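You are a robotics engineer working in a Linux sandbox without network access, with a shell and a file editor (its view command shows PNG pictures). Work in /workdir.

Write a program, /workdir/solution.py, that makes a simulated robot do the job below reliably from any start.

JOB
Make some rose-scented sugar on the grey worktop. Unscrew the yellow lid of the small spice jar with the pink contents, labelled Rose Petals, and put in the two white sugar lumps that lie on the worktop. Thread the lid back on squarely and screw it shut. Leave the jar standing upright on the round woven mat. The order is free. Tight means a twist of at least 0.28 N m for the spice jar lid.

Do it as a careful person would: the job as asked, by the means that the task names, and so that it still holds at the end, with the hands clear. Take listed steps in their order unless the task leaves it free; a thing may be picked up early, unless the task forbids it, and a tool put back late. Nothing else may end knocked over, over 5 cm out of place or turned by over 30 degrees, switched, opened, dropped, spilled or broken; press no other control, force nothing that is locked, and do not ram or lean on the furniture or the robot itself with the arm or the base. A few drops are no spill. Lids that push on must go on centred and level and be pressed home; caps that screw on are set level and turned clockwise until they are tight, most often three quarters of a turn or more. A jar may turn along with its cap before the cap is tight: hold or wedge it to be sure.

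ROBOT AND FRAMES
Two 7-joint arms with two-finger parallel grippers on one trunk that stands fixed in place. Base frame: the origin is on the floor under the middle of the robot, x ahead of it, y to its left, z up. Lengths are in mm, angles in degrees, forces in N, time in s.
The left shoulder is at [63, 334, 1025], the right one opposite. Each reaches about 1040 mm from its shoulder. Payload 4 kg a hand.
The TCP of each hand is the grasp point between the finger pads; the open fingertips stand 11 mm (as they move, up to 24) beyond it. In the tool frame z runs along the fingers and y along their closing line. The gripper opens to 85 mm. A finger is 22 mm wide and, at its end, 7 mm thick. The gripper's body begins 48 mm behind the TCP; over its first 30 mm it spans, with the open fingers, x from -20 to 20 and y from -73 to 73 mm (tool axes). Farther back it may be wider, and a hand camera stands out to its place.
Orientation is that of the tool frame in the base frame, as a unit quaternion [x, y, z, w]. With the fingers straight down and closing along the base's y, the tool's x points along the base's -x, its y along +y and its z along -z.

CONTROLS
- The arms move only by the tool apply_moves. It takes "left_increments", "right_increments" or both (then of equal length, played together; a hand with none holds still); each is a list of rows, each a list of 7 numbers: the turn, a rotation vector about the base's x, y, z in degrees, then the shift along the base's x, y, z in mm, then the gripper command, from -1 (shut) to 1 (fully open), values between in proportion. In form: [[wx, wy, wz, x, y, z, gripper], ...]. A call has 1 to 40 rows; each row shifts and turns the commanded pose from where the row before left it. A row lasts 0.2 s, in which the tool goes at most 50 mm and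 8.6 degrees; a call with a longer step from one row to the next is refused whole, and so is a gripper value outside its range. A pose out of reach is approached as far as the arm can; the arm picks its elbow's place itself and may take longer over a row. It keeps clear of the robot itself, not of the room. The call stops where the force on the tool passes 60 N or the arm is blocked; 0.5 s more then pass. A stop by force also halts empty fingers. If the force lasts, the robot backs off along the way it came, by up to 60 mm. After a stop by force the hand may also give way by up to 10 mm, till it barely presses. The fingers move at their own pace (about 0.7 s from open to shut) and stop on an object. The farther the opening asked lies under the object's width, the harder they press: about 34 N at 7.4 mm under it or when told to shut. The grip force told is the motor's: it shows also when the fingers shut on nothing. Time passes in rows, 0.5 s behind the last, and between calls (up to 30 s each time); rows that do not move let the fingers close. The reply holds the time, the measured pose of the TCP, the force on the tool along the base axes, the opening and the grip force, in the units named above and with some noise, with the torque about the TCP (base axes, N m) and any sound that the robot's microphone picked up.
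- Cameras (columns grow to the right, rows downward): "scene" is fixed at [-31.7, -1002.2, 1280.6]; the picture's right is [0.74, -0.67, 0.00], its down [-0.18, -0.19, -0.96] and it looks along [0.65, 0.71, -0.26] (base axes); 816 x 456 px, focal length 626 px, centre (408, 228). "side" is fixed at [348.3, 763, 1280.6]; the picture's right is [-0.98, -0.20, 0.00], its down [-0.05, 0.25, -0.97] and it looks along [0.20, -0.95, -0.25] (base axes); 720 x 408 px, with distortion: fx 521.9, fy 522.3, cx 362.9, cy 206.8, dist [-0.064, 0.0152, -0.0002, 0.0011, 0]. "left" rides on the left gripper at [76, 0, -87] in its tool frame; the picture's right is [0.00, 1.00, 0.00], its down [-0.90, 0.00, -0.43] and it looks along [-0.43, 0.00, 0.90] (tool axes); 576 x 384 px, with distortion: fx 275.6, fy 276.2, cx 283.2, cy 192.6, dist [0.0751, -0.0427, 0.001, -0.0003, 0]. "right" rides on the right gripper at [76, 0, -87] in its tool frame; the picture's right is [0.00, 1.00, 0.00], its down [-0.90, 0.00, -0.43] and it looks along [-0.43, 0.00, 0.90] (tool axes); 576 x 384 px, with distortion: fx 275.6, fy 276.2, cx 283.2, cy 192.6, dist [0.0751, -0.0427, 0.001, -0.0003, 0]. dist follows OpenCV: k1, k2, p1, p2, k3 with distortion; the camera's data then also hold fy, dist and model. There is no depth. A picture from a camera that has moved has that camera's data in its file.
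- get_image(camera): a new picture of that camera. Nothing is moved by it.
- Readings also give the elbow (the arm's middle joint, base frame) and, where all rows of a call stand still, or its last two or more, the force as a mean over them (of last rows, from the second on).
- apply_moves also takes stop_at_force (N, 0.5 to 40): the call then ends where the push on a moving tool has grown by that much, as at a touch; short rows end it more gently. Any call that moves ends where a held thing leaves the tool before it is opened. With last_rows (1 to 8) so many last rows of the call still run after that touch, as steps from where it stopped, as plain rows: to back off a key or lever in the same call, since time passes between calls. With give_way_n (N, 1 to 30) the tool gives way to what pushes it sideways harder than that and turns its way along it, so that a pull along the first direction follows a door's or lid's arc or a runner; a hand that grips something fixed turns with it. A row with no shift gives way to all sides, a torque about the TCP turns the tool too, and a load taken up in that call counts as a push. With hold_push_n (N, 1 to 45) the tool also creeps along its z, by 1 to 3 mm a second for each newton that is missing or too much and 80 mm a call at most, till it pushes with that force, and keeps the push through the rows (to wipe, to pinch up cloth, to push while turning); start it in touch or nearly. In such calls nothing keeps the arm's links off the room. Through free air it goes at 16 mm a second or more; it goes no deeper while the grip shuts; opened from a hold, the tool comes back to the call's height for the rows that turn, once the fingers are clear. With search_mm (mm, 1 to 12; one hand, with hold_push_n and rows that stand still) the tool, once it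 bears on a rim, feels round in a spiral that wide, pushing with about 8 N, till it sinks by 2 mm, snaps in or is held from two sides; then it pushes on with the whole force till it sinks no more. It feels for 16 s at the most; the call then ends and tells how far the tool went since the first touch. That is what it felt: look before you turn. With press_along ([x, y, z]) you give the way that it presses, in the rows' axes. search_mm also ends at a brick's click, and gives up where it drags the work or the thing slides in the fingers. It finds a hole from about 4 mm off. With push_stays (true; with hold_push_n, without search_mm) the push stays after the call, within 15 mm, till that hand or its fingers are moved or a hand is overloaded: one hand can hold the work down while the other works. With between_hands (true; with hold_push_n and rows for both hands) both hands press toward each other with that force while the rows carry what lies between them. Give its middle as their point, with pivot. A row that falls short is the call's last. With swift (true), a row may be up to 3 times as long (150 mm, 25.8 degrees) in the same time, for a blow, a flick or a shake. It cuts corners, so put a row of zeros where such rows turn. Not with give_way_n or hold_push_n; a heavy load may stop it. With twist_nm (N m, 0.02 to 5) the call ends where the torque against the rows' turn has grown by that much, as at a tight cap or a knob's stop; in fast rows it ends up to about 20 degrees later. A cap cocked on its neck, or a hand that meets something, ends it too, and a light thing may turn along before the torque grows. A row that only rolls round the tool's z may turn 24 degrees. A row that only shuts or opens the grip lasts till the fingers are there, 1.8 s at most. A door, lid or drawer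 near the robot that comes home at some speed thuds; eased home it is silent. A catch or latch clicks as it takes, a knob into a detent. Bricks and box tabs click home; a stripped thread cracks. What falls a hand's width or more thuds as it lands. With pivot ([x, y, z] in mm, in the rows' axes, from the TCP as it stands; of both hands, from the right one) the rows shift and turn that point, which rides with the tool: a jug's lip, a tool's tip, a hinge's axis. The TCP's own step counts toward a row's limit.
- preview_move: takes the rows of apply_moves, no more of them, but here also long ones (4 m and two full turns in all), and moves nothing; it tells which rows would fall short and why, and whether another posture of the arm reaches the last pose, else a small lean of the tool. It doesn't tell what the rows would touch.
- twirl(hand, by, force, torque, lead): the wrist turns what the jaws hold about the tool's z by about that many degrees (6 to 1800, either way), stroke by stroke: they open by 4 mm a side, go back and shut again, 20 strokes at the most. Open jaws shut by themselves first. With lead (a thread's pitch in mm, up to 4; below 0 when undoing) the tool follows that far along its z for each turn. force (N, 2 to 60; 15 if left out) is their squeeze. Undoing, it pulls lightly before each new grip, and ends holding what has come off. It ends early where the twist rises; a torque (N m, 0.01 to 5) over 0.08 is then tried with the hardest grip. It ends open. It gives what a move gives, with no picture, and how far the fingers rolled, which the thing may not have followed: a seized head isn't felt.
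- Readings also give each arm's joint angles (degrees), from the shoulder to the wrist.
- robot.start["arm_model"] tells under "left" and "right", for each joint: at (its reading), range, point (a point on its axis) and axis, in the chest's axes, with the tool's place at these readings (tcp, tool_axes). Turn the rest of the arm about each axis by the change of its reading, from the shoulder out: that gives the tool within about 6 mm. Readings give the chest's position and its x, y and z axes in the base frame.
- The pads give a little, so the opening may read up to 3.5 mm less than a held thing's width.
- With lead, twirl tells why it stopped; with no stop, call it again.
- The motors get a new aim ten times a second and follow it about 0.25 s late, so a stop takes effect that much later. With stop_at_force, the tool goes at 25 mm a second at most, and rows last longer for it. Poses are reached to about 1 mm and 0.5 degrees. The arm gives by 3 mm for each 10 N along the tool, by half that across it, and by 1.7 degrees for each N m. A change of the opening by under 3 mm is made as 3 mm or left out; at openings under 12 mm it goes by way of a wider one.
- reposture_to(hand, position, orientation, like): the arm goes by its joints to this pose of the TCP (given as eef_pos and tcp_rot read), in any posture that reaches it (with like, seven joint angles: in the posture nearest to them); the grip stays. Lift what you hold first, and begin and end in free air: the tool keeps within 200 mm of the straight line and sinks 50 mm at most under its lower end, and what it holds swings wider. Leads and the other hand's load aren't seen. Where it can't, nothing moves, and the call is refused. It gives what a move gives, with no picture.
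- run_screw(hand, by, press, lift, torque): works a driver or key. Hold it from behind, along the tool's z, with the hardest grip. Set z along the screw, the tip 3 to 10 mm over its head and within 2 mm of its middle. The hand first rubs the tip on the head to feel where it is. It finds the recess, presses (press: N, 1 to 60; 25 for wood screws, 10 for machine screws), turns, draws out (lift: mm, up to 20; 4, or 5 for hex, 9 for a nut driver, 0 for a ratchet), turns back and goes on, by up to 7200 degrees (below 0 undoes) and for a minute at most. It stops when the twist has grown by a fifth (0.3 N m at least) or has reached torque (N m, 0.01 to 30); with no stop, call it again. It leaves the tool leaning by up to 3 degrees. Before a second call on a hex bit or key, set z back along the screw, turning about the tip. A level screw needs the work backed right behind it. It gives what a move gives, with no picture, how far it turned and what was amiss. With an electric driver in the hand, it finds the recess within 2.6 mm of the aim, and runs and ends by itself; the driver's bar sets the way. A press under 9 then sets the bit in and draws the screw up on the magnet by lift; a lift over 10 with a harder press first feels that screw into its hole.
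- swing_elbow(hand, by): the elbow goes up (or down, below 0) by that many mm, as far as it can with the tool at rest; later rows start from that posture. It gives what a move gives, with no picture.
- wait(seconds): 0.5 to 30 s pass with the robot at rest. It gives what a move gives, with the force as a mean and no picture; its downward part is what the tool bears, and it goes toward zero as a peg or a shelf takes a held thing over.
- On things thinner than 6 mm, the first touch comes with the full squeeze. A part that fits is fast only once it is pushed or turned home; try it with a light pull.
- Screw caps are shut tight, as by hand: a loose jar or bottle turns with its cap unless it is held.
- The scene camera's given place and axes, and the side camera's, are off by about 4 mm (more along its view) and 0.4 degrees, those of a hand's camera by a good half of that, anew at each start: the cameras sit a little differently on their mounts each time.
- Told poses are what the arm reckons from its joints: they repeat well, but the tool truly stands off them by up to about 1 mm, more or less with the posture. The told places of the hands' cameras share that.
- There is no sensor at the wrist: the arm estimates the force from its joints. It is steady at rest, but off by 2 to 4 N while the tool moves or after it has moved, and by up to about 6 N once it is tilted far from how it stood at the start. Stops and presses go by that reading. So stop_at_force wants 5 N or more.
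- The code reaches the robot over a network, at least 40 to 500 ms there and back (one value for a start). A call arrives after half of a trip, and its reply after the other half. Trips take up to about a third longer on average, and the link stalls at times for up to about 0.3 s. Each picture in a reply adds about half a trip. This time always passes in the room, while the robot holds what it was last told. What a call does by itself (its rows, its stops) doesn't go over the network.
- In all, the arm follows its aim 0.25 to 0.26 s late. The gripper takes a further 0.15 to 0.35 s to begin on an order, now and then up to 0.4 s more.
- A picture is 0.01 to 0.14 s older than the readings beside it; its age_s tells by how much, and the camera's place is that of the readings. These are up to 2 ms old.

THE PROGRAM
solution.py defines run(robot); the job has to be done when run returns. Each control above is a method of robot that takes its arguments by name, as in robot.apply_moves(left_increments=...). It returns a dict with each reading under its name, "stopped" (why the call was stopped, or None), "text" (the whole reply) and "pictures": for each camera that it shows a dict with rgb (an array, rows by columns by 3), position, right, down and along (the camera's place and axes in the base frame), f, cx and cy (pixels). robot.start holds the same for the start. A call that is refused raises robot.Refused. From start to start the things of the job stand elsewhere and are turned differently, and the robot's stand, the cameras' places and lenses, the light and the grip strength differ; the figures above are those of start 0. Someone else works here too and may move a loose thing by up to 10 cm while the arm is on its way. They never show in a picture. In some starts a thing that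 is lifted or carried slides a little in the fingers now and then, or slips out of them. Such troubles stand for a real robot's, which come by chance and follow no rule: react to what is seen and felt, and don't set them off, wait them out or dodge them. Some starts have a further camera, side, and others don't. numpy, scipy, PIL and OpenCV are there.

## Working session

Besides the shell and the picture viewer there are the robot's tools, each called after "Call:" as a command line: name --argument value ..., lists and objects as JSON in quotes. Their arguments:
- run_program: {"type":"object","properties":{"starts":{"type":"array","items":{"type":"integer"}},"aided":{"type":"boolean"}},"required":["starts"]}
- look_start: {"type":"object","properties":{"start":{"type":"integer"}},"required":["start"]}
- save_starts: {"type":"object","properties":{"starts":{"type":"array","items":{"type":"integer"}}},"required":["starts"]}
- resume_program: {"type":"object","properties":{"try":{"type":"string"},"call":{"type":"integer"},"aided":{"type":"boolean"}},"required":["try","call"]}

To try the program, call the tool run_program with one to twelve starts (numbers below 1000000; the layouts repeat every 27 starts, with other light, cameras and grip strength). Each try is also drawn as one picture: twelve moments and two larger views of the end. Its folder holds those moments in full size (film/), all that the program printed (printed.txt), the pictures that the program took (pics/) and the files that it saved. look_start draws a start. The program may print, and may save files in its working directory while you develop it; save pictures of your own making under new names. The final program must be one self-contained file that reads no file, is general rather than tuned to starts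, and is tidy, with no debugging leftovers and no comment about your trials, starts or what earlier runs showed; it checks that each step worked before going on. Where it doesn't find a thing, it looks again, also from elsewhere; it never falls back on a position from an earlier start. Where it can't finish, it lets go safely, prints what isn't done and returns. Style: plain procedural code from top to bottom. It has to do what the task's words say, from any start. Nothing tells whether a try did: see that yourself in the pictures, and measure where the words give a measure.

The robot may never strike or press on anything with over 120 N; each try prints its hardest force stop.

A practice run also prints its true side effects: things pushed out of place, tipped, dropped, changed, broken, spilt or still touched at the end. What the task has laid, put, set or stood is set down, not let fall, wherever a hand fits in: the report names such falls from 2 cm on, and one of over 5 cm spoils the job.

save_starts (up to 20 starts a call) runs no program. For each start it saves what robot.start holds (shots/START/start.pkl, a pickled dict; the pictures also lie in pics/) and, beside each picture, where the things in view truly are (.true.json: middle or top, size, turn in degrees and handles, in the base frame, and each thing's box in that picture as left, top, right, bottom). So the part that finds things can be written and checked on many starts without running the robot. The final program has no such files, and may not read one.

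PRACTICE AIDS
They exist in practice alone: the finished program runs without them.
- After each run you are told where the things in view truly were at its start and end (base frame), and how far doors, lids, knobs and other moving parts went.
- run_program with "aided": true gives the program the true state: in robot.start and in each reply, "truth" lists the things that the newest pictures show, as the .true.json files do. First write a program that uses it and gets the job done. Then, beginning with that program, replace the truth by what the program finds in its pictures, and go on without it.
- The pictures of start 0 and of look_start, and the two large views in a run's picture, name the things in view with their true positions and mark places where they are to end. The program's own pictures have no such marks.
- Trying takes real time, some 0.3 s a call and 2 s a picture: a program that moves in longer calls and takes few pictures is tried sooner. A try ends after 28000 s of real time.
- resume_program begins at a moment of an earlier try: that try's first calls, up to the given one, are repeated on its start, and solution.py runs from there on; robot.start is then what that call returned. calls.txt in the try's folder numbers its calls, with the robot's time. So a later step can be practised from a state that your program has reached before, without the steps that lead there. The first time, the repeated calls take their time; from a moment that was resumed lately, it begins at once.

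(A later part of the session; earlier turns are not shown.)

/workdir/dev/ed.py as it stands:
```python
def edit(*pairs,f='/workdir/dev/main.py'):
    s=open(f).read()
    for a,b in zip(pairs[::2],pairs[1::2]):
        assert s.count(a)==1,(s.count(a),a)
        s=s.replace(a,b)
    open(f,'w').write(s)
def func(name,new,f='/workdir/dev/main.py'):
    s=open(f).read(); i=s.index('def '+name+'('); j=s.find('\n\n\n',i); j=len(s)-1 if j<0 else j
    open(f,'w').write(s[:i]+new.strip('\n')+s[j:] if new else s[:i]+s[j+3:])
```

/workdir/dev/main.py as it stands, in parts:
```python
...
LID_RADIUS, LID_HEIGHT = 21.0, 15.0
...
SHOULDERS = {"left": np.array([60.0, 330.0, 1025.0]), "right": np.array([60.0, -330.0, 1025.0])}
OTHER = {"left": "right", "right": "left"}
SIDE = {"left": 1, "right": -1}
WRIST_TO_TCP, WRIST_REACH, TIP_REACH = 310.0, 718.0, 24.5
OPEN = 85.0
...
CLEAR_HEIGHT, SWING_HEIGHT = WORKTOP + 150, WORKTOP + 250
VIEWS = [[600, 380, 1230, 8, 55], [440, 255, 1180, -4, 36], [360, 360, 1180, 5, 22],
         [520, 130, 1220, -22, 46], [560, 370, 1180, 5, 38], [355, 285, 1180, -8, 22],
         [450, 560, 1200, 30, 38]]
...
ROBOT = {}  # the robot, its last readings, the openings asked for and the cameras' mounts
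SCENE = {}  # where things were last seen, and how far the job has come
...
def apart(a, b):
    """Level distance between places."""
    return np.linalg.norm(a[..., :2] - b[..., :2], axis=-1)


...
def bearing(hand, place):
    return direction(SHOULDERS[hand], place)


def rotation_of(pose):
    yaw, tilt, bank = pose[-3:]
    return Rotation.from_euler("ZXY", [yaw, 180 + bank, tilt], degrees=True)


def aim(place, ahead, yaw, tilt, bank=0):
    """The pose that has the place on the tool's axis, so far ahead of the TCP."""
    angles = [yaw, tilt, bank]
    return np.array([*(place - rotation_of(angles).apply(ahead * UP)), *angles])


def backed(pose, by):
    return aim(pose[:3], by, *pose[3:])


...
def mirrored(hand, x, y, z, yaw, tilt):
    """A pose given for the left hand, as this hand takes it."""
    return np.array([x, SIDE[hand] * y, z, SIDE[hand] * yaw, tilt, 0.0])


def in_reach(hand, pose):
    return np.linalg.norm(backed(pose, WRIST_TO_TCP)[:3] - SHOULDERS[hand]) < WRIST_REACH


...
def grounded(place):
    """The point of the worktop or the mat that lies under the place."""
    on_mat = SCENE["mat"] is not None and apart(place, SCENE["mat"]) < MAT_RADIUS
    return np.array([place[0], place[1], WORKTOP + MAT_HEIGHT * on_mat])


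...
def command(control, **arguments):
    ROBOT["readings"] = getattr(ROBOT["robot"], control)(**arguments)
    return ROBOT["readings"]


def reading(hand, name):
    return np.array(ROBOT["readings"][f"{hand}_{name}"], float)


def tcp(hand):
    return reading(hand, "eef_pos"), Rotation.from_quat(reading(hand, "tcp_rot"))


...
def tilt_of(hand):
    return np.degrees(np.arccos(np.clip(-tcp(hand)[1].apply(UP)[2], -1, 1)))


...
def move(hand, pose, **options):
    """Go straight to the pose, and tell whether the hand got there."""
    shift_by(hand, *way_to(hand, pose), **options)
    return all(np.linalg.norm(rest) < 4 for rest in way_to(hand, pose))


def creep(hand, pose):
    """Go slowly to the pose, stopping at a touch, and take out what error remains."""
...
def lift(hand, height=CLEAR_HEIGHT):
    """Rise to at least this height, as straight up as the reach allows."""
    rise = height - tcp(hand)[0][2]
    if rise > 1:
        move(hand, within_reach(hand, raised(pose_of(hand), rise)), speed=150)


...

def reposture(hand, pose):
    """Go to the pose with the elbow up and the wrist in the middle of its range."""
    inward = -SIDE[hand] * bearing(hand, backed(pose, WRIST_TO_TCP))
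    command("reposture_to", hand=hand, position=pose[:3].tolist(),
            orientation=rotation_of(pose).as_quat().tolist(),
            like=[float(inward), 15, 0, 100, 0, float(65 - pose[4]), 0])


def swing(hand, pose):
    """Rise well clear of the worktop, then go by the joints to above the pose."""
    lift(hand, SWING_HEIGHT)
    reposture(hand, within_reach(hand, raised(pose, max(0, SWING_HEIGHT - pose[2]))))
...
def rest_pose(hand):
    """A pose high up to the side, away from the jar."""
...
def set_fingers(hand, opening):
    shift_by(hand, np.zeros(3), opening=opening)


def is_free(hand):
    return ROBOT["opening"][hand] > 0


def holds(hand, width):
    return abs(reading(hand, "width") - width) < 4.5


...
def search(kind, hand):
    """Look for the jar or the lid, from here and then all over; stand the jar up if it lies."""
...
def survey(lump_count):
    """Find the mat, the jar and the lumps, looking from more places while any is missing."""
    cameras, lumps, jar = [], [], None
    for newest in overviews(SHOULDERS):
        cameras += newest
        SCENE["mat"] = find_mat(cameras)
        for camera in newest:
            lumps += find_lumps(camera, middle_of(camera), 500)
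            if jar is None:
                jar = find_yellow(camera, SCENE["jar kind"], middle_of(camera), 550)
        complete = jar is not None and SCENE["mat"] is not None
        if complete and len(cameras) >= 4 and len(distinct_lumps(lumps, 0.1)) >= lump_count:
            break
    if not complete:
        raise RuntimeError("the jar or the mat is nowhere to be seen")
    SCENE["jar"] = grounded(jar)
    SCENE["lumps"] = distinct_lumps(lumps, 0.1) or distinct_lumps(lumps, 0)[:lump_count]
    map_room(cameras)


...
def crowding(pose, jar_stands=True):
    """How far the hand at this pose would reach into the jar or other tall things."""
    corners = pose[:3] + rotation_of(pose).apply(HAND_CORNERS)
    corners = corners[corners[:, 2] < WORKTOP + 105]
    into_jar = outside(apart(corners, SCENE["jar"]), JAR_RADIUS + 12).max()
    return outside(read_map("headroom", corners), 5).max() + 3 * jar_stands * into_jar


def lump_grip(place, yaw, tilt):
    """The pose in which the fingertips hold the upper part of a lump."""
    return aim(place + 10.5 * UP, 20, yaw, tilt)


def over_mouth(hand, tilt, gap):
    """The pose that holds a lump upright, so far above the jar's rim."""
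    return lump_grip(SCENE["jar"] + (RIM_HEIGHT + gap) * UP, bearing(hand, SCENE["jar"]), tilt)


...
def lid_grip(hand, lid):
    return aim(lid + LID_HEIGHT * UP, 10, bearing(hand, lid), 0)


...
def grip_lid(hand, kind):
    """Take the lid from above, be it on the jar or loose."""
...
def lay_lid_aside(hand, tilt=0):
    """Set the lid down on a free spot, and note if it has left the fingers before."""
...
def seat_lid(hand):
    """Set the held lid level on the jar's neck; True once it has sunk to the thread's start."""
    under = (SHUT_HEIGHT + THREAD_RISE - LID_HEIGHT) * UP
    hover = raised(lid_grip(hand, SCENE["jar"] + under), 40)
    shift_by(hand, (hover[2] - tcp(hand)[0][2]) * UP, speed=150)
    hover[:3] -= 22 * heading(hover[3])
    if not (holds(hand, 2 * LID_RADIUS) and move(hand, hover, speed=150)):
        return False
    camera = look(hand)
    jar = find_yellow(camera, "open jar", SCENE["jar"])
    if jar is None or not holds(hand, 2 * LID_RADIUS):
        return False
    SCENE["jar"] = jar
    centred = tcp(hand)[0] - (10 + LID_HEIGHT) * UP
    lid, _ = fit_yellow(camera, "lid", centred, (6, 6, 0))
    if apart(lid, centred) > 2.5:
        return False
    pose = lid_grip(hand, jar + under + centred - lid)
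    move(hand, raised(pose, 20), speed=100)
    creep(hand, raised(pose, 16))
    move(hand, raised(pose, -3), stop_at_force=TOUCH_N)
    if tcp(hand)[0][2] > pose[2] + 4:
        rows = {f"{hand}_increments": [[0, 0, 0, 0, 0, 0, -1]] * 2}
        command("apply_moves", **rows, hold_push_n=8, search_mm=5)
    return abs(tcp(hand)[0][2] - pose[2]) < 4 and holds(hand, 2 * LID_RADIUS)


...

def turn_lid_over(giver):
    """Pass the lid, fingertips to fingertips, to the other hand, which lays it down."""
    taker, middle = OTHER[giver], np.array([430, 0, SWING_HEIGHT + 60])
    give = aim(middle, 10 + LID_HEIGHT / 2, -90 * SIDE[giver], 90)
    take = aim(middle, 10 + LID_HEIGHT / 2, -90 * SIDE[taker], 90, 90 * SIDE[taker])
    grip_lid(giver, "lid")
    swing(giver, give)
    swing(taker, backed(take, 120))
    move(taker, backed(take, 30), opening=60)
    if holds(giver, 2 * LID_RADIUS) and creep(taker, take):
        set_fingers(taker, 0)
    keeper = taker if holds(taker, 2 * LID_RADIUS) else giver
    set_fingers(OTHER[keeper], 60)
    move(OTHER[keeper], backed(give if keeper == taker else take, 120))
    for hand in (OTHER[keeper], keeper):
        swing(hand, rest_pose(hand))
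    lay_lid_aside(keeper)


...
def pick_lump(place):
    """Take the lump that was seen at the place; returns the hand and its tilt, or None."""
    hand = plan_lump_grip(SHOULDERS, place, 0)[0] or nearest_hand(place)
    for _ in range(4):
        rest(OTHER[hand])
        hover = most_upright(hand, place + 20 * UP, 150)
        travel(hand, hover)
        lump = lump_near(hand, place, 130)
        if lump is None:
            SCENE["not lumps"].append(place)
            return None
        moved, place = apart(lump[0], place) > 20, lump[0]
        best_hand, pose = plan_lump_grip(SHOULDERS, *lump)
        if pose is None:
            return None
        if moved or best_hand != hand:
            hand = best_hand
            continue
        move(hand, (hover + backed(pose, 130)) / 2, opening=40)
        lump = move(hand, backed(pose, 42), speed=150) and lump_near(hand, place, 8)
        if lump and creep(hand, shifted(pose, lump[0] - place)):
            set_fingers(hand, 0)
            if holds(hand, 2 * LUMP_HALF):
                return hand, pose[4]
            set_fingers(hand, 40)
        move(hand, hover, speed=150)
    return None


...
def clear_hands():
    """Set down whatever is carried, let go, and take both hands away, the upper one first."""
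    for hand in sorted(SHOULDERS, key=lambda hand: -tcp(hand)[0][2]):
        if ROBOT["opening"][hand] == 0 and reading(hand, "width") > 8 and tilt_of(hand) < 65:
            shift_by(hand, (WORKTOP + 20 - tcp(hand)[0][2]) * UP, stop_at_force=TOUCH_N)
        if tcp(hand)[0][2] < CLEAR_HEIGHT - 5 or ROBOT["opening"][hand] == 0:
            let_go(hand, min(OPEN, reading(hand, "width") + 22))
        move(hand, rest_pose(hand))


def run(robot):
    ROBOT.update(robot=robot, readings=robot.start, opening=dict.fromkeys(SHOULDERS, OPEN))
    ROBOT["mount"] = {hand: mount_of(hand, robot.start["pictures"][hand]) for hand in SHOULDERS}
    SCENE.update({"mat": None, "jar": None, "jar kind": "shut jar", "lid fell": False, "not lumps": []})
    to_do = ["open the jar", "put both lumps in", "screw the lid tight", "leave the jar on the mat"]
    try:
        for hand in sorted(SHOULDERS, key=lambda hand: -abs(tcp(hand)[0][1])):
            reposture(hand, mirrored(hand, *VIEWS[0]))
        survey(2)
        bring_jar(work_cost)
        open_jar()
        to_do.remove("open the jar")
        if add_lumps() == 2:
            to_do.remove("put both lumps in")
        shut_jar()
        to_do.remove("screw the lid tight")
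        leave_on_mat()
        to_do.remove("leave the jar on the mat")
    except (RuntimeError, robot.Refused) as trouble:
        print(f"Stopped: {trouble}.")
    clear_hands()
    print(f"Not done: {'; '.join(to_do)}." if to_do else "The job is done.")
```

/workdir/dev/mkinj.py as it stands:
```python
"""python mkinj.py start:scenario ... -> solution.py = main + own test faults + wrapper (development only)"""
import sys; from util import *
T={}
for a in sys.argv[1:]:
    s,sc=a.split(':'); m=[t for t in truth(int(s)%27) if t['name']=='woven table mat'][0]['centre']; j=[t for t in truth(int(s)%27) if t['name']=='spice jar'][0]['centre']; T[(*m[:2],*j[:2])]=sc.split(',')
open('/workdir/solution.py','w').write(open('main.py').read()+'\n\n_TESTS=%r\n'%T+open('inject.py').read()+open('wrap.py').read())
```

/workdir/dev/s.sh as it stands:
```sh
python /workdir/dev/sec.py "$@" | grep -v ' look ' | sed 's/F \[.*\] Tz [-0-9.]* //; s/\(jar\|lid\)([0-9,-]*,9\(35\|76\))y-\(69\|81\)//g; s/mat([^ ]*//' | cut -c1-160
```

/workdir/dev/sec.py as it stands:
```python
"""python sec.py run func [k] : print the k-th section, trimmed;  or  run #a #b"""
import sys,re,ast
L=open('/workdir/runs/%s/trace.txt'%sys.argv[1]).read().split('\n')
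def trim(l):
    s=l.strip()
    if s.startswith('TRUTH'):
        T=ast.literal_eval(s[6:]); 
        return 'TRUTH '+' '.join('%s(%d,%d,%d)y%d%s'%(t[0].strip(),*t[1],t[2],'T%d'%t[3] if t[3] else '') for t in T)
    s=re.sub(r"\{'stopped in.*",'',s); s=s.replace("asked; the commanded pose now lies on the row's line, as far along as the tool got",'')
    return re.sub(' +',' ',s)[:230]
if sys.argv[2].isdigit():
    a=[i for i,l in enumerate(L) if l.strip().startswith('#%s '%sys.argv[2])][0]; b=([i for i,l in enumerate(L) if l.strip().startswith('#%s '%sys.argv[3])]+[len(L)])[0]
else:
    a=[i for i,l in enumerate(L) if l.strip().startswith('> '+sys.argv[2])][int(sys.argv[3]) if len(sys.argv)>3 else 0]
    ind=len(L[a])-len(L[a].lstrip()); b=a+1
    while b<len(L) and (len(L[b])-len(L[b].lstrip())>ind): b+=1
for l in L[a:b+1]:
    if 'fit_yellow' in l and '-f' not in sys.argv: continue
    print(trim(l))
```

```bash
cd /workdir/dev; sh s.sh 014_start116 pick_lump 3 | tail -32;  sh s.sh 014_start116 drop_lump 1 | head -30
```

```text
> pick_lump ([754.7 106.9 890. ]) t=300
< plan_lump_grip (cam, [754.7 106.9 890. ], 0) = (left, [751.6 106.9 920.3 -0. 9. 0. ])
#149 apply r 303.2 [ 539.3 -504.7 1139.4] y-20.2 t15.0 w85.2/0 q [ 1 17 31 73 -11 78 8]
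#150 apply l 306.3 [ 725.6 116.1 1056.2] y-17.9 t12.1 w84.9/0 q [ 14 52 -21 25 18 92 -4]
TRUTH jar(571,40,943)y-15  lump(570,40,909)y-146 lump(755,105,897)y-169 lid(754,71,897)y-167T180 
< find_lumps (cam151, [754.7 106.9 890. ], 180) = ((0.30, [755.4 104.6 890. ], 12))
< plan_lump_grip (cam, [755.4 104.6 890. ], 12) = (left, [750.3 103.5 919.8 12. 15. 0. ])
#152 apply l 308.4 [ 721. 106. 1051.5] y-3.0 t13.3 w40.3/0 q [ 16 50 -17 30 18 88 -21]
#153 apply l 310.5 [740.4 101.9 960.7] y12.3 t15.0 w40.3/0 q [ 18 54 -12 40 19 75 -40]
TRUTH jar(571,40,943)y-15  lump(570,40,909)y-146 lump(755,105,897)y-169 lid(754,71,897)y-167T180 
< find_lumps (cam154, [755.4 104.6 890. ], 58) = ((0.25, [755.2 104.7 890. ], 12))
#155 apply l 313.4 [750.1 102.9 923.6] y11.9 t15.4 w40.9/0 q [ 17 56 -14 43 21 70 -41]
#156 apply l 314.5 [752.4 104.5 922.7] y12.6 t15.2 w40.9/1 q [ 17 56 -13 42 21 71 -41]
#157 apply l 320.4 [751.5 104. 926.2] y12.2 t15.5 w19.5/44 q [ 17 56 -13 42 21 71 -41]
< pick_lump = (left, 15.00)
> drop_lump (left, 15.00) t=320
#158 apply l 322.4 [ 737.9 107.8 1028.7] y12.0 t14.6 w19.5/43 q [ 19 54 -13 26 20 88 -36]
!SHORT left [ 740.1 107.7 1040. 12.1 15.5 -0.3] rest [ 2.2 -0.1 11.3] [-0.5 -1. 0. ]
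#159 apply l 325.1 [ 553.6 50.3 1064. ] y-29.3 t14.8 w19.5/44 q [ 12 28 -29 72 16 69 -11]
TRUTH jar(571,40,943)y-15  lump(570,40,909)y-146 lump(557,50,1037)y151T4 lid(539,27,1042)y154T157 
< find_yellow (cam160, open jar, [571. 40.7 898. ]) = [571.2 39.3 898. ]
#161 apply l 327.2 [ 566.7 42.4 1031.3] y-29.8 t15.4 w19.5/44 q [ 13 30 -28 74 17 64 -12]
#162 apply l 328.3 [ 567.2 42.1 1025.6] y-29.8 t14.8 w19.5/43 q [ 13 31 -28 74 17 64 -12]
#163 apply l 329.3 [ 567.1 42.1 1025.8] y-29.4 t15.2 w19.2/44 q [ 14 30 -28 75 18 63 -13]
#164 apply l 330.6 [ 566.6 41.1 1024.6] y-29.9 t15.5 w19.2/44 q [ 13 30 -28 75 17 62 -12] STOP row 2 (left hand): TOUCH 
!SHORT left [ 566.7 41.9 1016. -29.6 15. 0. ] rest [ 0.1 0.8 -8.6] [0.4 0.4 0.3]
#165 apply l 331.7 [ 566.7 41. 1026.9] y-29.9 t15.6 w19.2/44 q [ 13 30 -28 75 17 63 -12]
#166 apply l 333.2 [ 566.7 41. 1027. ] y-29.9 t15.6 w27.9/0 q [ 13 30 -28 75 17 63 -12]
#167 apply l 334.3 [ 563.7 42.4 1046.5] y-29.8 t15.6 w27.9/0 q [ 13 29 -28 73 16 66 -11]
#168 apply l 335.9 [ 553.4 50.3 1063.4] y-29.5 t14.9 w85.2/0 q [ 13 28 -28 73 16 68 -11]
TRUTH jar(571,40,943)y-15  lump(572,40,909)y-144 lump(564,47,924)y129T10 lid(534,16,919)y116T90 
< mouth_is_clear (left, [ 553.4 50.7 1062.8 -29.5 15. 0. ]) = True
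< drop_lump = True
```

```bash
cd /workdir/dev; cp main.py main_v014.py; cat > /tmp/e1.py <<'EOF'
import sys; sys.path.insert(0,'/workdir/dev')
from ed import *
func('reposture','''
def reposture(hand, pose):
    """Go to the pose with the elbow up and the wrist in the middle of its range, else straight."""
    inward = -SIDE[hand] * bearing(hand, backed(pose, WRIST_TO_TCP))
    try:
        command("reposture_to", hand=hand, position=pose[:3].tolist(),
                orientation=rotation_of(pose).as_quat().tolist(),
                like=[float(inward), 15, 0, 100, 0, float(65 - pose[4]), 0])
    except ROBOT["robot"].Refused:
        move(hand, pose)
''')
func('turn_lid_over','''
def way_to_meet(hand, roll):
    """The poses by which the hand comes to point at the other one, high over the worktop."""
    middle, yaw = np.array([540, 0, SWING_HEIGHT + 40]), -90 * SIDE[hand]
    steps = [(180, 45, 0), (140, 90, 0), (140, 90, roll), (45, 90, roll)]
    return [rest_pose(hand)] + [aim(middle, ahead, yaw, tilt, bank) for ahead, tilt, bank in steps]


def turn_lid_over(giver):
    """Pass the lid, fingertips to fingertips, to the other hand, which lays it down."""
    taker = OTHER[giver]
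    ways = {giver: way_to_meet(giver, 0), taker: way_to_meet(taker, 90 * SIDE[taker])}
    grip_lid(giver, "lid")
    lift(giver, SWING_HEIGHT)
    set_fingers(taker, 60)
    met = all(all(move(hand, pose) for pose in way) and creep(hand, backed(way[-1], -27.5))
              for hand, way in ways.items())
    if met and holds(giver, 2 * LID_RADIUS):
        set_fingers(taker, 0)
    keeper = taker if holds(taker, 2 * LID_RADIUS) else giver
    set_fingers(OTHER[keeper], 60)
    for hand in (OTHER[keeper], keeper):
        for pose in ways[hand][3::-1] if tilt_of(hand) > 65 else ways[hand][:1]:
            move(hand, pose)
    lay_lid_aside(keeper)
''')
edit('''    pose = lid_grip(hand, jar + under + centred - lid)
''','''    pose = lid_grip(hand, jar + under)
''',
'''        if ROBOT["opening"][hand] == 0 and reading(hand, "width") > 8 and tilt_of(hand) < 65:
''','''        if not is_free(hand) and reading(hand, "width") > 8:
''',
'''CLEAR_HEIGHT - 5 or ROBOT["opening"][hand] == 0:''','''CLEAR_HEIGHT - 5 or not is_free(hand):''')
EOF
python /tmp/e1.py
cat main.py > ../solution.py; cat >> ../solution.py <<'EOF'


def run(robot):
    ROBOT.update(robot=robot, readings=robot.start, opening=dict.fromkeys(SHOULDERS, OPEN))
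    SCENE.update({"mat": None, "jar": None})
    for hand in sorted(SHOULDERS, key=lambda hand: -abs(tcp(hand)[0][1])):
        reposture(hand, mirrored(hand, *VIEWS[0]))
    for giver in SHOULDERS:
        taker = OTHER[giver]
        ways = {giver: way_to_meet(giver, 0), taker: way_to_meet(taker, 90 * SIDE[taker])}
        set_fingers(taker, 60); set_fingers(giver, 42)
        met = all(all(move(hand, pose) for pose in way) and creep(hand, backed(way[-1], -27.5))
              for hand, way in ways.items())
        print(met)
        for hand in (giver, taker):
            for pose in ways[hand][3::-1] if tilt_of(hand) > 65 else ways[hand][:1]:
                move(hand, pose)
EOF
cat wrap.py >> ../solution.py
```

```text
(no output)
```

Call:
run_program --starts '[108]' --aided true

```text
start 108: the program ran to its end; ended at 132 s after 47 calls; force stops 0; side effects: none; picture: runs/015_start108/film.png
truly, at the start (base frame, mm): spice jar middle [810.0, -601.0, 935.0], turned -163.0 degrees; woven table mat middle [530.0, -119.0, 894.0], turned 103.0 degrees; sugar lump middle [428.0, -522.0, 897.0], turned -101.0 degrees; sugar lump middle [725.0, 120.0, 897.0], turned 35.0 degrees; dishwasher program dial middle [408.0, 90.0, 772.0], turned to 0.0 degrees (shut 0.0, open 240.0); dishwasher start button middle [417.0, -190.0, 766.0], slid to -0.0 (shut 0.0, open 2.0)
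truly, at the end (base frame, mm): spice jar middle [810.0, -601.0, 935.0], turned -163.0 degrees; woven table mat middle [530.0, -119.0, 894.0], turned 103.0 degrees; sugar lump middle [428.0, -522.0, 897.0], turned -101.0 degrees; sugar lump middle [725.0, 120.0, 897.0], turned 35.0 degrees; spice jar lid middle [810.0, -601.0, 976.0], turned -163.0 degrees; hanging mug middle [887.0, 509.0, 1317.0], turned -90.0 degrees; spice jar lid middle [890.0, -526.0, 976.0], turned -81.0 degrees; spice jar lid middle [880.0, -376.0, 976.0], turned -69.0 degrees; spice jar middle [890.0, -526.0, 935.0], turned -81.0 degrees; coffee grinder speed dial middle [839.0, -740.0, 986.0], turned to 0.0 degrees (shut 0.0, open 120.0); hanging mug middle [887.0, 649.0, 1317.0], turned -90.0 degrees; spice jar middle [880.0, -376.0, 935.0], turned -69.0 degrees; cutlery drawer middle [628.0, -443.0, 708.0], slid to 0.0 (shut 0.0, open 368.0)
truly, parts that move: dishwasher program dial turns from 0 (shut) to 240 (open) degrees: 0 at the start, 0 to 0 on the way, 0 at the end; dishwasher start button slides from 0 (shut) to 2 (open) mm: -0 at the start, -0 to -0 on the way, -0 at the end; extractor switch turns from -8 (shut) to 8 (open) degrees: -8 at the start, -8 to -8 on the way, -8 at the end; dishwasher power button slides from 0 (shut) to 2 (open) mm: -0 at the start, -0 to -0 on the way, -0 at the end; coffee grinder speed dial turns from 0 (shut) to 120 (open) degrees: 0 at the start, 0 to 0 on the way, 0 at the end; cutlery drawer slides from 0 (shut) to 368 (open) mm: 0 at the start, 0 to 0 on the way, 0 at the end
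True
solution.py:190: UserWarning: Gimbal lock detected. Setting third angle to zero since it is not possible to uniquely determine all angles.
  shift_by(hand, *way_to(hand, pose), **options)
True
t=131
```

```bash
cd /workdir/dev; sed 's/F \[.*\] Tz [-0-9.]* //' ../runs/015_start108/trace.txt | cut -c1-130 | head -48
```

```text
#1 repos r 8.6 [ 600.5 -380.2 1229.9] y-8.4 t54.9 w85.0/0 q [ -9  -3  -5 100   7  29 -10]  
#2 repos l 16.5 [ 599.9  380.3 1230.5] y7.9 t55.2 w85.0/0 q [-15  -3 -11 100   6  28  -8]  
#3 apply r 18.1 [ 600.3 -380.3 1230.1] y-8.5 t54.9 w60.5/0 q [ -9  -3  -5 100   7  29 -10]  
#4 apply l 20.0 [ 600.   380.2 1230.2] y7.8 t55.1 w41.6/0 q [-15  -3 -11 100   6  28  -8]  
#5 apply l 22.4 [ 539.2  504.1 1140.1] y20.3 t15.0 w41.6/0 q [-22  16  -3  72   1  77  -1]  
#6 apply l 26.7 [ 540.   127.8 1306.6] y-90.1 t44.6 w41.6/0 q [-14  30 -32  38 -29 103  67]  
#7 apply l 29.3 [ 540.1  139.6 1180.5] y108.4 t89.6 w41.6/0 q [-40  44 -45  91 -63  78 121]  
#8 apply l 30.6 [ 540.1  139.5 1179.4] y18.4 t89.8 w41.6/0 q [-40  44 -45  90 -63  78 120]  
#9 apply l 32.4 [ 539.8   45.9 1180.1] y-108.5 t89.8 w41.6/0 q [-31  43 -47  93 -68  67 123]  
#10 apply l 34.6 [ 540.3   17.4 1180.1] y-108.5 t89.8 w41.6/0 q [-28  43 -48  93 -70  64 124]  
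#11 apply r 37.0 [ 538.5 -504.1 1140.3] y-19.6 t14.9 w60.5/0 q [-17  16   4  72  -2  77   2]  
#12 apply r 41.3 [ 540.4 -127.8 1306.1] y90.0 t45.2 w60.5/0 q [-11  29 -22  39 -36 104  70]  
#13 apply r 44.0 [ 540.1 -139.6 1180.7] y44.9 t89.9 w60.5/0 q [-34  40 -33  91 -69  84 123]  
#14 apply r 47.9 [ 540.  -139.8 1179.9] y179.9 t0.1 w60.5/0 q [-52  73 -94  90 -14  50 175]  
#15 apply r 49.8 [ 539.9  -44.6 1180.1] y-179.8 t-0.0 w60.5/0 q [ -40   80 -103   93    5   37  160]  
#16 apply r 51.9 [ 539.8  -17.7 1179.9] y180.0 t-0.0 w60.5/0 q [ -37   80 -104   93    9   34  157]  
#17 apply l 53.9 [ 540.4  140.5 1179.8] y-179.9 t89.8 w41.6/0 q [-41  44 -45  91 -63  77 121]  
#18 apply l 55.2 [ 539.8  139.  1179.8] y161.6 t89.8 w41.6/0 q [-40  44 -45  91 -63  77 121]  
#19 apply l 57.8 [ 540.3  127.9 1307.5] y-89.9 t45.3 w41.6/0 q [-15  30 -33  38 -29 102  67]  
#20 apply l 62.1 [ 538.8  504.1 1140.1] y20.1 t14.9 w41.6/0 q [-24  16  -5  72   2  77  -1]  
#21 apply r 64.1 [ 539.9 -140.3 1179.5] y179.8 t-0.2 w60.5/0 q [ -49   83 -107   90    9   49  157]  
#22 apply r 67.8 [ 539.7 -139.7 1180. ] y-90.2 t90.0 w60.5/0 q [-52  69 -88  90 -23  52  92]  
#23 apply r 70.4 [ 540.2 -127.6 1307.4] y89.9 t44.8 w60.5/0 q [-23  37 -69  37  -2 100  56]  
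#24 apply r 74.7 [ 538.5 -504.5 1139.1] y-19.9 t15.3 w60.5/0 q [-45  20 -38  72  14  78 -11]  
#25 apply l 76.5 [ 538.6  504.  1140.2] y20.0 t14.9 w60.9/0 q [-24  16  -5  72   2  77  -1]  
#26 apply r 78.2 [ 538.4 -504.3 1139.3] y-19.9 t15.3 w42.3/0 q [-45  20 -38  72  14  78 -11]  
#27 apply r 79.4 [ 539.5 -504.6 1139.3] y-19.9 t15.3 w42.3/0 q [-45  20 -38  72  14  78 -11]  
#28 apply r 83.7 [ 539.9 -125.4 1307.3] y89.6 t44.9 w42.3/0 q [-23  37 -69  38  -2  99  56]  
#29 apply r 86.3 [ 539.4 -140.6 1180.7] y63.4 t89.7 w42.3/0 q [-52  68 -88  90 -23  53  92]  
#30 apply r 87.6 [ 540.1 -139.4 1179.7] y-90.0 t90.0 w42.3/0 q [-52  69 -88  90 -23  52  93]  
#31 apply r 89.4 [ 540.   -45.6 1179.7] y-90.0 t90.0 w42.3/0 q [-42  68 -88  93 -25  40  94]  
#32 apply r 91.6 [ 540.   -17.2 1180.4] y-90.0 t90.0 w42.3/0 q [-39  68 -88  93 -26  36  95]  
#33 apply l 92.8 [ 538.9  505.1 1138.8] y20.0 t14.9 w60.9/0 q [-24  16  -5  72   2  77  -1]  
#34 apply l 97.1 [ 540.   126.4 1307.2] y-89.5 t44.6 w60.9/0 q [-14  29 -31  38 -30 102  67]  
#35 apply l 99.7 [ 539.8  140.  1180.8] y108.5 t89.6 w60.9/0 q [-41  44 -46  91 -63  77 120]  
#36 apply l 103.4 [ 540.7  139.7 1179.4] y-180.0 t-0.0 w60.9/0 q [-51  73 -94  90 -14  51 175]  
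#37 apply l 105.3 [ 539.3   45.  1180.4] y-180.0 t0.2 w60.9/0 q [ -40   79 -103   93    6   37  158]  
#38 apply l 107.4 [ 540.6   17.4 1179.5] y180.0 t-0.0 w60.9/0 q [ -37   80 -104   93    9   34  156]  
#39 apply l 108.7 [ 539.7   18.3 1179.5] y-179.8 t0.0 w60.9/0 q [ -37   80 -104   93    9   33  156]  
#40 apply r 110.7 [ 540.  -140.4 1180. ] y-89.8 t90.0 w42.3/0 q [-52  69 -88  90 -22  53  92]  
#41 apply r 112.0 [ 540.1 -140.1 1180.1] y-89.8 t90.0 w42.3/0 q [-52  69 -88  90 -22  53  92]  
#42 apply r 114.6 [ 540.2 -127.2 1307.2] y90.3 t45.2 w42.3/0 q [-24  37 -70  38  -2  98  57]  
#43 apply r 118.8 [ 538.8 -503.4 1140.8] y-20.0 t14.9 w42.3/0 q [-45  20 -38  71  15  78 -11]  
#44 apply l 120.9 [ 539.9  139.3 1180.4] y179.8 t-0.3 w60.9/0 q [ -49   83 -108   90    9   50  157]  
#45 apply l 124.5 [ 539.9  140.3 1180.3] y135.0 t89.9 w60.9/0 q [-52  68 -88  90 -23  52  93]  
#46 apply l 127.2 [ 540.   127.5 1307.5] y-89.4 t45.0 w60.9/0 q [-23  37 -69  38  -2  99  56]  
#47 apply l 131.4 [ 538.6  503.9 1139.4] y19.7 t14.9 w60.9/0 q [-44  20 -37  72  14  78 -10]  
```

```bash
cd /workdir/dev; cat > /tmp/e2.py <<'EOF'
import sys; sys.path.insert(0,'/workdir/dev')
from ed import *
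func('way_to_meet','''
def way_to_meet(hand, roll):
    """The poses by which the hand comes to point at the other one, high over the worktop."""
    middle, yaw = np.array([540, 0, SWING_HEIGHT + 40]), -90 * SIDE[hand]
    start, level = rest_pose(hand), aim(middle, 140, yaw, 90)
    rolled = aim(middle, 140, yaw, 90, roll)
    return [start, (start + level) / 2, level, rolled, backed(rolled, -95)]
''')
edit('way_to_meet(taker, 90 * SIDE[taker])','way_to_meet(taker, -90 * SIDE[taker])')
func('plan_lump_grip','''
def plan_lump_grip(place, lump_yaw):
    """The hand and pose that take a lump by two faces and can also hold it over the jar.

    Faces by which this lump could not be taken before count as the worse choice.
    """
    plans = []
    missed = np.array([pose[3] for pose in SCENE["missed grips"] if apart(pose, place) < 30])
    for hand in SHOULDERS:
        straight = bearing(hand, place)
        for turn in (lump_yaw - straight + 45) % 90 - 45 + np.array([-90, 0, 90]):
            cost = 0.15 * abs(turn) + 0.01 * apart(place, SHOULDERS[hand])
            cost += 40 * np.sum(np.cos(np.radians(missed - straight - turn)) ** 2)
            for tilt in range(0, 50, 3):
                pose = lump_grip(place, straight + turn, tilt)
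                if in_reach(hand, backed(pose, 45)) and in_reach(hand, over_mouth(hand, tilt, 45)):
                    plans.append((cost + tilt + crowding(pose), hand, pose))
    return min(plans, key=lambda plan: plan[0])[1:] if plans else (None, None)
''')
edit('plan_lump_grip(SHOULDERS, place, 0)[0]','plan_lump_grip(place, 0)[0]','plan_lump_grip(SHOULDERS, *lump)','plan_lump_grip(*lump)',
'''            set_fingers(hand, 40)
        move(hand, hover, speed=150)
''','''            set_fingers(hand, 40)
        SCENE["missed grips"].append(pose)
        move(hand, hover, speed=150)
''',
'''    if not complete:
        raise RuntimeError("the jar or the mat is nowhere to be seen")
    SCENE["jar"] = grounded(jar)
''','''    if SCENE["mat"] is None:
        raise RuntimeError("the mat is nowhere to be seen")
    SCENE["jar"] = grounded(search(SCENE["jar kind"], "left") if jar is None else jar)
''',
'''    SCENE.update({"mat": None, "jar": None, "jar kind": "shut jar", "lid fell": False, "not lumps": []})
''','''    SCENE.update({"mat": None, "jar": None, "jar kind": "shut jar", "lid fell": False,
                  "not lumps": [], "missed grips": []})
''')
EOF
python /tmp/e2.py; python mkinj.py 108:flip 111:lumpdrop/0.7,flip 116:liddrop/0.4/30 127:lumpdrop/0.9,seatdrop/0.7 132:lidtilt/-6/1,lumpdrop/0.3,liddrop/0.8/50
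```

```text
(no output)
```

Call:
run_program --starts '[108,111,116,127,132]' --aided true

```text
start 108: the program ran to its end; ended at 606 s after 254 calls; force stops 0; side effects: none; picture: runs/016_start108/film.png
truly, at the start (base frame, mm): spice jar middle [810.0, -601.0, 935.0], turned -163.0 degrees; woven table mat middle [530.0, -119.0, 894.0], turned 103.0 degrees; sugar lump middle [428.0, -522.0, 897.0], turned -101.0 degrees; sugar lump middle [725.0, 120.0, 897.0], turned 35.0 degrees; dishwasher program dial middle [408.0, 90.0, 772.0], turned to 0.0 degrees (shut 0.0, open 240.0); dishwasher start button middle [417.0, -190.0, 766.0], slid to -0.0 (shut 0.0, open 2.0)
truly, at the end (base frame, mm): spice jar middle [530.0, -116.0, 943.0], turned -119.0 degrees; woven table mat middle [532.0, -120.0, 894.0], turned 103.0 degrees; sugar lump middle [530.0, -118.0, 924.0], turned -68.0 degrees; sugar lump middle [527.0, -116.0, 909.0], turned 41.0 degrees; hanging mug middle [887.0, 509.0, 1317.0], turned -90.0 degrees; spice jar lid middle [890.0, -526.0, 976.0], turned -81.0 degrees; spice jar lid middle [880.0, -376.0, 976.0], turned -69.0 degrees; spice jar middle [890.0, -526.0, 935.0], turned -81.0 degrees; coffee grinder speed dial middle [839.0, -740.0, 986.0], turned to 0.0 degrees (shut 0.0, open 120.0); hanging mug middle [887.0, 649.0, 1317.0], turned -90.0 degrees; spice jar lid middle [530.0, -116.0, 984.0], turned 151.0 degrees; spice jar middle [880.0, -376.0, 935.0], turned -69.0 degrees; cutlery drawer middle [628.0, -443.0, 708.0], slid to 0.0 (shut 0.0, open 368.0); coffee grinder middle [910.0, -740.0, 1045.0], turned -90.0 degrees
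truly, parts that move: dishwasher program dial turns from 0 (shut) to 240 (open) degrees: 0 at the start, 0 to 0 on the way, 0 at the end; dishwasher start button slides from 0 (shut) to 2 (open) mm: -0 at the start, -0 to -0 on the way, -0 at the end; extractor switch turns from -8 (shut) to 8 (open) degrees: -8 at the start, -8 to -8 on the way, -8 at the end; coffee grinder speed dial turns from 0 (shut) to 120 (open) degrees: 0 at the start, 0 to 0 on the way, 0 at the end; cutlery drawer slides from 0 (shut) to 368 (open) mm: 0 at the start, 0 to 0 on the way, 0 at the end; air fryer basket slides from 0 (shut) to 195 (open) mm: 0 at the start, 0 to 0 on the way, 0 at the end
solution.py:190: UserWarning: Gimbal lock detected. Setting third angle to zero since it is not possible to uniquely determine all angles.
  shift_by(hand, *way_to(hand, pose), **options)
solution.py:259: UserWarning: Gimbal lock detected. Setting third angle to zero since it is not possible to uniquely determine all angles.
  shift_by(hand, np.zeros(3), opening=opening)
The job is done.
t=606

start 111: the program ran to its end; ended at 722 s after 327 calls; force stops 0; side effects: none; picture: runs/016_start111/film.png
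truly, at the start (base frame, mm): spice jar middle [913.0, -533.0, 935.0], turned -36.0 degrees; woven table mat middle [601.0, 32.0, 894.0], turned 20.0 degrees; sugar lump middle [682.0, -345.0, 897.0], turned -143.0 degrees; sugar lump middle [711.0, 224.0, 897.0], turned -12.0 degrees
truly, at the end (base frame, mm): spice jar middle [571.0, 50.0, 943.0], turned -39.0 degrees; woven table mat middle [602.0, 34.0, 894.0], turned 20.0 degrees; sugar lump middle [570.0, 49.0, 924.0], turned -143.0 degrees; sugar lump middle [572.0, 49.0, 909.0], turned -29.0 degrees; hanging mug middle [887.0, 509.0, 1317.0], turned -90.0 degrees; spice jar lid middle [890.0, -383.0, 976.0], turned -81.0 degrees; coffee grinder speed dial middle [839.0, -740.0, 986.0], turned to 0.0 degrees (shut 0.0, open 120.0); spice jar middle [890.0, -383.0, 935.0], turned -81.0 degrees; cutlery drawer middle [628.0, -443.0, 708.0], slid to 0.0 (shut 0.0, open 368.0); coffee grinder middle [910.0, -740.0, 1045.0], turned -90.0 degrees
truly, parts that move: extractor switch turns from -8 (shut) to 8 (open) degrees: -8 at the start, -8 to -8 on the way, -8 at the end; dishwasher program dial turns from 0 (shut) to 240 (open) degrees: 0 at the start, 0 to 0 on the way, 0 at the end; coffee grinder speed dial turns from 0 (shut) to 120 (open) degrees: 0 at the start, 0 to 0 on the way, 0 at the end; cutlery drawer slides from 0 (shut) to 368 (open) mm: 0 at the start, 0 to 0 on the way, 0 at the end
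solution.py:190: UserWarning: Gimbal lock detected. Setting third angle to zero since it is not possible to uniquely determine all angles.
  shift_by(hand, *way_to(hand, pose), **options)
solution.py:259: UserWarning: Gimbal lock detected. Setting third angle to zero since it is not possible to uniquely determine all angles.
  shift_by(hand, np.zeros(3), opening=opening)
The job is done.
t=722

start 116: the program ran to its end; ended at 657 s after 305 calls; force stops 0; side effects: none; picture: runs/016_start116/film.png
truly, at the start (base frame, mm): spice jar middle [803.0, -618.0, 935.0], turned -72.0 degrees; woven table mat middle [551.0, 11.0, 894.0], turned 89.0 degrees; sugar lump middle [741.0, -289.0, 897.0], turned 154.0 degrees; sugar lump middle [755.0, 105.0, 897.0], turned -169.0 degrees; dishwasher program dial middle [458.0, 40.0, 772.0], turned to 0.0 degrees (shut 0.0, open 240.0); dishwasher power button middle [467.0, 100.0, 766.0], slid to -0.0 (shut 0.0, open 2.0)
truly, at the end (base frame, mm): spice jar middle [569.0, 38.0, 943.0], turned -10.0 degrees; woven table mat middle [555.0, 11.0, 894.0], turned 89.0 degrees; sugar lump middle [569.0, 39.0, 909.0], turned -137.0 degrees; sugar lump middle [566.0, 48.0, 924.0], turned 174.0 degrees; hanging mug middle [937.0, 459.0, 1317.0], turned -90.0 degrees
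truly, parts that move: dishwasher program dial turns from 0 (shut) to 240 (open) degrees: 0 at the start, 0 to 0 on the way, 0 at the end; dishwasher power button slides from 0 (shut) to 2 (open) mm: -0 at the start, -0 to -0 on the way, -0 at the end; dishwasher start button slides from 0 (shut) to 2 (open) mm: -0 at the start, -0 to -0 on the way, -0 at the end; coffee grinder speed dial turns from 0 (shut) to 120 (open) degrees: 0 at the start, 0 to 0 on the way, 0 at the end; extractor switch turns from -8 (shut) to 8 (open) degrees: -8 at the start, -8 to -8 on the way, -8 at the end; cutlery drawer slides from 0 (shut) to 368 (open) mm: 0 at the start, 0 to 0 on the way, 0 at the end; air fryer temperature dial turns from 0 (shut) to 270 (open) degrees: 0 at the start, 0 to 0 on the way, 0 at the end; air fryer basket slides from 0 (shut) to 195 (open) mm: 0 at the start, 0 to 0 on the way, 0 at the end
solution.py:190: UserWarning: Gimbal lock detected. Setting third angle to zero since it is not possible to uniquely determine all angles.
  shift_by(hand, *way_to(hand, pose), **options)
solution.py:259: UserWarning: Gimbal lock detected. Setting third angle to zero since it is not possible to uniquely determine all angles.
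  shift_by(hand, np.zeros(3), opening=opening)
The job is done.
t=657

start 127: the program ran to its end; ended at 435 s after 221 calls; force stops 0; side effects: none; picture: runs/016_start127/film.png
truly, at the start (base frame, mm): spice jar middle [750.0, -411.0, 935.0], turned 4.0 degrees; woven table mat middle [616.0, -148.0, 894.0], turned 24.0 degrees; sugar lump middle [441.0, -209.0, 897.0], turned 29.0 degrees; sugar lump middle [591.0, 289.0, 897.0], turned 102.0 degrees; dishwasher program dial middle [408.0, 40.0, 772.0], turned to 0.0 degrees (shut 0.0, open 240.0); dishwasher power button middle [417.0, 100.0, 766.0], slid to -0.0 (shut 0.0, open 2.0); dishwasher start button middle [417.0, -240.0, 766.0], slid to -0.0 (shut 0.0, open 2.0); spice jar lid middle [750.0, -411.0, 976.0], turned 4.0 degrees
truly, at the end (base frame, mm): spice jar middle [599.0, -154.0, 943.0], turned 34.0 degrees; woven table mat middle [616.0, -151.0, 894.0], turned 24.0 degrees; sugar lump middle [598.0, -154.0, 909.0], turned 20.0 degrees; sugar lump middle [598.0, -143.0, 924.0], turned 5.0 degrees; spice jar lid middle [890.0, -480.0, 976.0], turned -81.0 degrees; hanging mug middle [887.0, 459.0, 1317.0], turned -90.0 degrees; spice jar lid middle [599.0, -154.0, 984.0], turned -48.0 degrees; hanging mug middle [887.0, 599.0, 1317.0], turned -90.0 degrees; spice jar middle [890.0, -480.0, 935.0], turned -81.0 degrees; spice jar lid middle [880.0, -330.0, 976.0], turned -69.0 degrees; spice jar middle [880.0, -330.0, 935.0], turned -69.0 degrees; coffee grinder speed dial middle [839.0, -790.0, 986.0], turned to 0.0 degrees (shut 0.0, open 120.0)
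truly, parts that move: dishwasher program dial turns from 0 (shut) to 240 (open) degrees: 0 at the start, 0 to 0 on the way, 0 at the end; dishwasher power button slides from 0 (shut) to 2 (open) mm: -0 at the start, -0 to -0 on the way, -0 at the end; dishwasher start button slides from 0 (shut) to 2 (open) mm: -0 at the start, -0 to -0 on the way, -0 at the end; extractor switch turns from -8 (shut) to 8 (open) degrees: -8 at the start, -8 to -8 on the way, -8 at the end; cutlery drawer slides from 0 (shut) to 368 (open) mm: 0 at the start, 0 to 0 on the way, 0 at the end; coffee grinder speed dial turns from 0 (shut) to 120 (open) degrees: 0 at the start, 0 to 0 on the way, 0 at the end
The job is done.
t=435

start 132: the program ran to its end; ended at 267 s after 151 calls; force stops 0; side effects: none; picture: runs/016_start132/film.png
truly, at the start (base frame, mm): spice jar middle [608.0, -345.0, 935.0], turned 83.0 degrees; woven table mat middle [584.0, -180.0, 894.0], turned 6.0 degrees; sugar lump middle [689.0, -409.0, 897.0], turned 116.0 degrees; sugar lump middle [577.0, 143.0, 897.0], turned -112.0 degrees; spice jar lid middle [608.0, -345.0, 976.0], turned 83.0 degrees; dishwasher program dial middle [408.0, 90.0, 772.0], turned to 0.0 degrees (shut 0.0, open 240.0); dishwasher power button middle [417.0, 150.0, 766.0], slid to -0.0 (shut 0.0, open 2.0); spice jar lid middle [808.0, -430.0, 976.0], turned -69.0 degrees
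truly, at the end (base frame, mm): spice jar middle [581.0, -180.0, 943.0], turned 101.0 degrees; woven table mat middle [585.0, -180.0, 894.0], turned 6.0 degrees; sugar lump middle [581.0, -178.0, 909.0], turned 115.0 degrees; sugar lump middle [579.0, -173.0, 924.0], turned -160.0 degrees; spice jar lid middle [808.0, -430.0, 976.0], turned -69.0 degrees; spice jar lid middle [818.0, -580.0, 976.0], turned -81.0 degrees; spice jar middle [808.0, -430.0, 935.0], turned -69.0 degrees; spice jar middle [818.0, -580.0, 935.0], turned -81.0 degrees; hanging mug middle [887.0, 509.0, 1317.0], turned -90.0 degrees; hanging mug middle [887.0, 649.0, 1317.0], turned -90.0 degrees
truly, parts that move: dishwasher program dial turns from 0 (shut) to 240 (open) degrees: 0 at the start, 0 to 0 on the way, 0 at the end; dishwasher power button slides from 0 (shut) to 2 (open) mm: -0 at the start, -0 to -0 on the way, -0 at the end; extractor switch turns from -8 (shut) to 8 (open) degrees: -8 at the start, -8 to -8 on the way, -8 at the end; dishwasher start button slides from 0 (shut) to 2 (open) mm: -0 at the start, -0 to -0 on the way, -0 at the end; coffee grinder speed dial turns from 0 (shut) to 120 (open) degrees: 0 at the start, 0 to 0 on the way, 0 at the end; serving tool drawer slides from 0 (shut) to 368 (open) mm: 0 at the start, 0 to 0 on the way, 0 at the end
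Stopped: the lid is nowhere to be seen.
Not done: screw the lid tight; leave the jar on the mat.
t=267
```

```bash
cd /workdir/dev; python ev.py 016 | cut -c1-420; grep -n "INJECT liddrop" -A8 ../runs/016_start132/trace.txt | sed 's/F \[.*\] Tz [-0-9.]* //' | cut -c1-170; python sec.py 016_start132 40 151 | grep -o "lid([-0-9,]*)y[-0-9]*T\?[0-9]*" | sort | uniq -c
```

```text
016_start108 survey carryR holdL gripR unscrewR layR pick dropL pick dropR survey <<flip>> turnR gripR layL readyR layR liesR turnR gripR layL layR holdL gripR seatR !S screwR survey |  since it is not possible to uniquely determine all angles.   shift_by(hand, np.zeros(3), opening=opening) The job is done. t=606 
016_start111 survey carryR [#20 ow 9 (right hand)': 'the held thing left] F search stand turnR carryR !S !S !S !S !S turnR carryR carryR holdR gripL unscrewL layL pick dropR <<lumpdrop/0.7>> [#115 'thud'] F pick dropL survey pick dropR survey <<flip>> turnL gripL layR readyL layL liesL turnL gripL !S layR layL holdR gripL seatL screwL survey |  since it is not possible to uniquely determine all angles.   shift_by(han
016_start116 survey carryR holdR gripL unscrewL layL <<liddrop/0.4/30>> [#46 'thud'] pick dropR pick dropL survey readyL searchL layL liesL turnL gripL [#158 'thud'] !S layR searchL layR layL liesL turnL gripL layR layL holdR gripL seatL !S screwL survey |  since it is not possible to uniquely determine all angles.   shift_by(hand, np.zeros(3), opening=opening) The job is done. t=657 
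016_start127 survey carryR holdL gripR unscrewR layR pick dropL <<lumpdrop/0.9>> [#63 'thud'] F pick dropR survey pick dropR survey readyR holdL gripR seatR <<seatdrop/0.7>> F layR readyR layR liesR !S F holdL gripR seatR !S screwR survey | The job is done. t=435 
016_start132 survey carryR holdL gripR unscrewR layR <<liddrop/0.8/50>> [#42 'thud'] pick dropR <<lumpdrop/0.3>> [#60 'thud'] F pick dropR [#75 'thud'] survey pick dropR survey readyR searchL | Stopped: the lid is nowhere to be seen. Not done: screw the lid tight; leave the jar on the mat. t=267 
102:    INJECT liddrop/0.8/50
103-    < spare_spot (right, ([577.8 143.8 890. ], [ 688.5 -408.8  890. ])) = [ 538. -336.  890.]
104-    #41 apply r 107.2 [ 531.  -305.  1045.5] y2.8 t50.2 w41.6/33 q [ -4  -1  -7 131  -9   0   9]  
105-    #42 apply r 108.7 [ 531.1 -304.8 1044.9] y2.8 t50.1 w60.5/0 q [ -4  -1  -7 131  -9   0   9]  {'heard': 'thud'}
106-    #43 apply r 110.5 [ 531.1 -304.8 1044.9] y2.8 t50.1 w0.0/23 q [ -4  -1  -7 131  -9   0   9]  
107-    #44 apply r 112.0 [ 531.1 -304.8 1044.9] y2.8 t50.1 w63.7/0 q [ -4  -1  -7 131  -9   0   9]  
108-    #45 apply r 112.9 [ 521.8 -305.6 1065.2] y2.8 t50.1 w63.7/0 q [ -5  -4  -8 129  -8   5   8]  
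109-  #46 apply l 114.5 [ 575.8 -174.3  952. ] y-42.6 t75.6 w84.8/0 q [ 44  46  -1 112   0 -53   0]  
110-  #47 apply l 116.4 [ 538.9 -138.6 1040.2] y-42.6 t75.6 w84.8/0 q [ 43  30  -1 120  -1 -45   1]  
     21 lid(808,-430,976)y-69
     17 lid(818,-580,976)y-81
      2 lid(999,-448,911)y157T90
```

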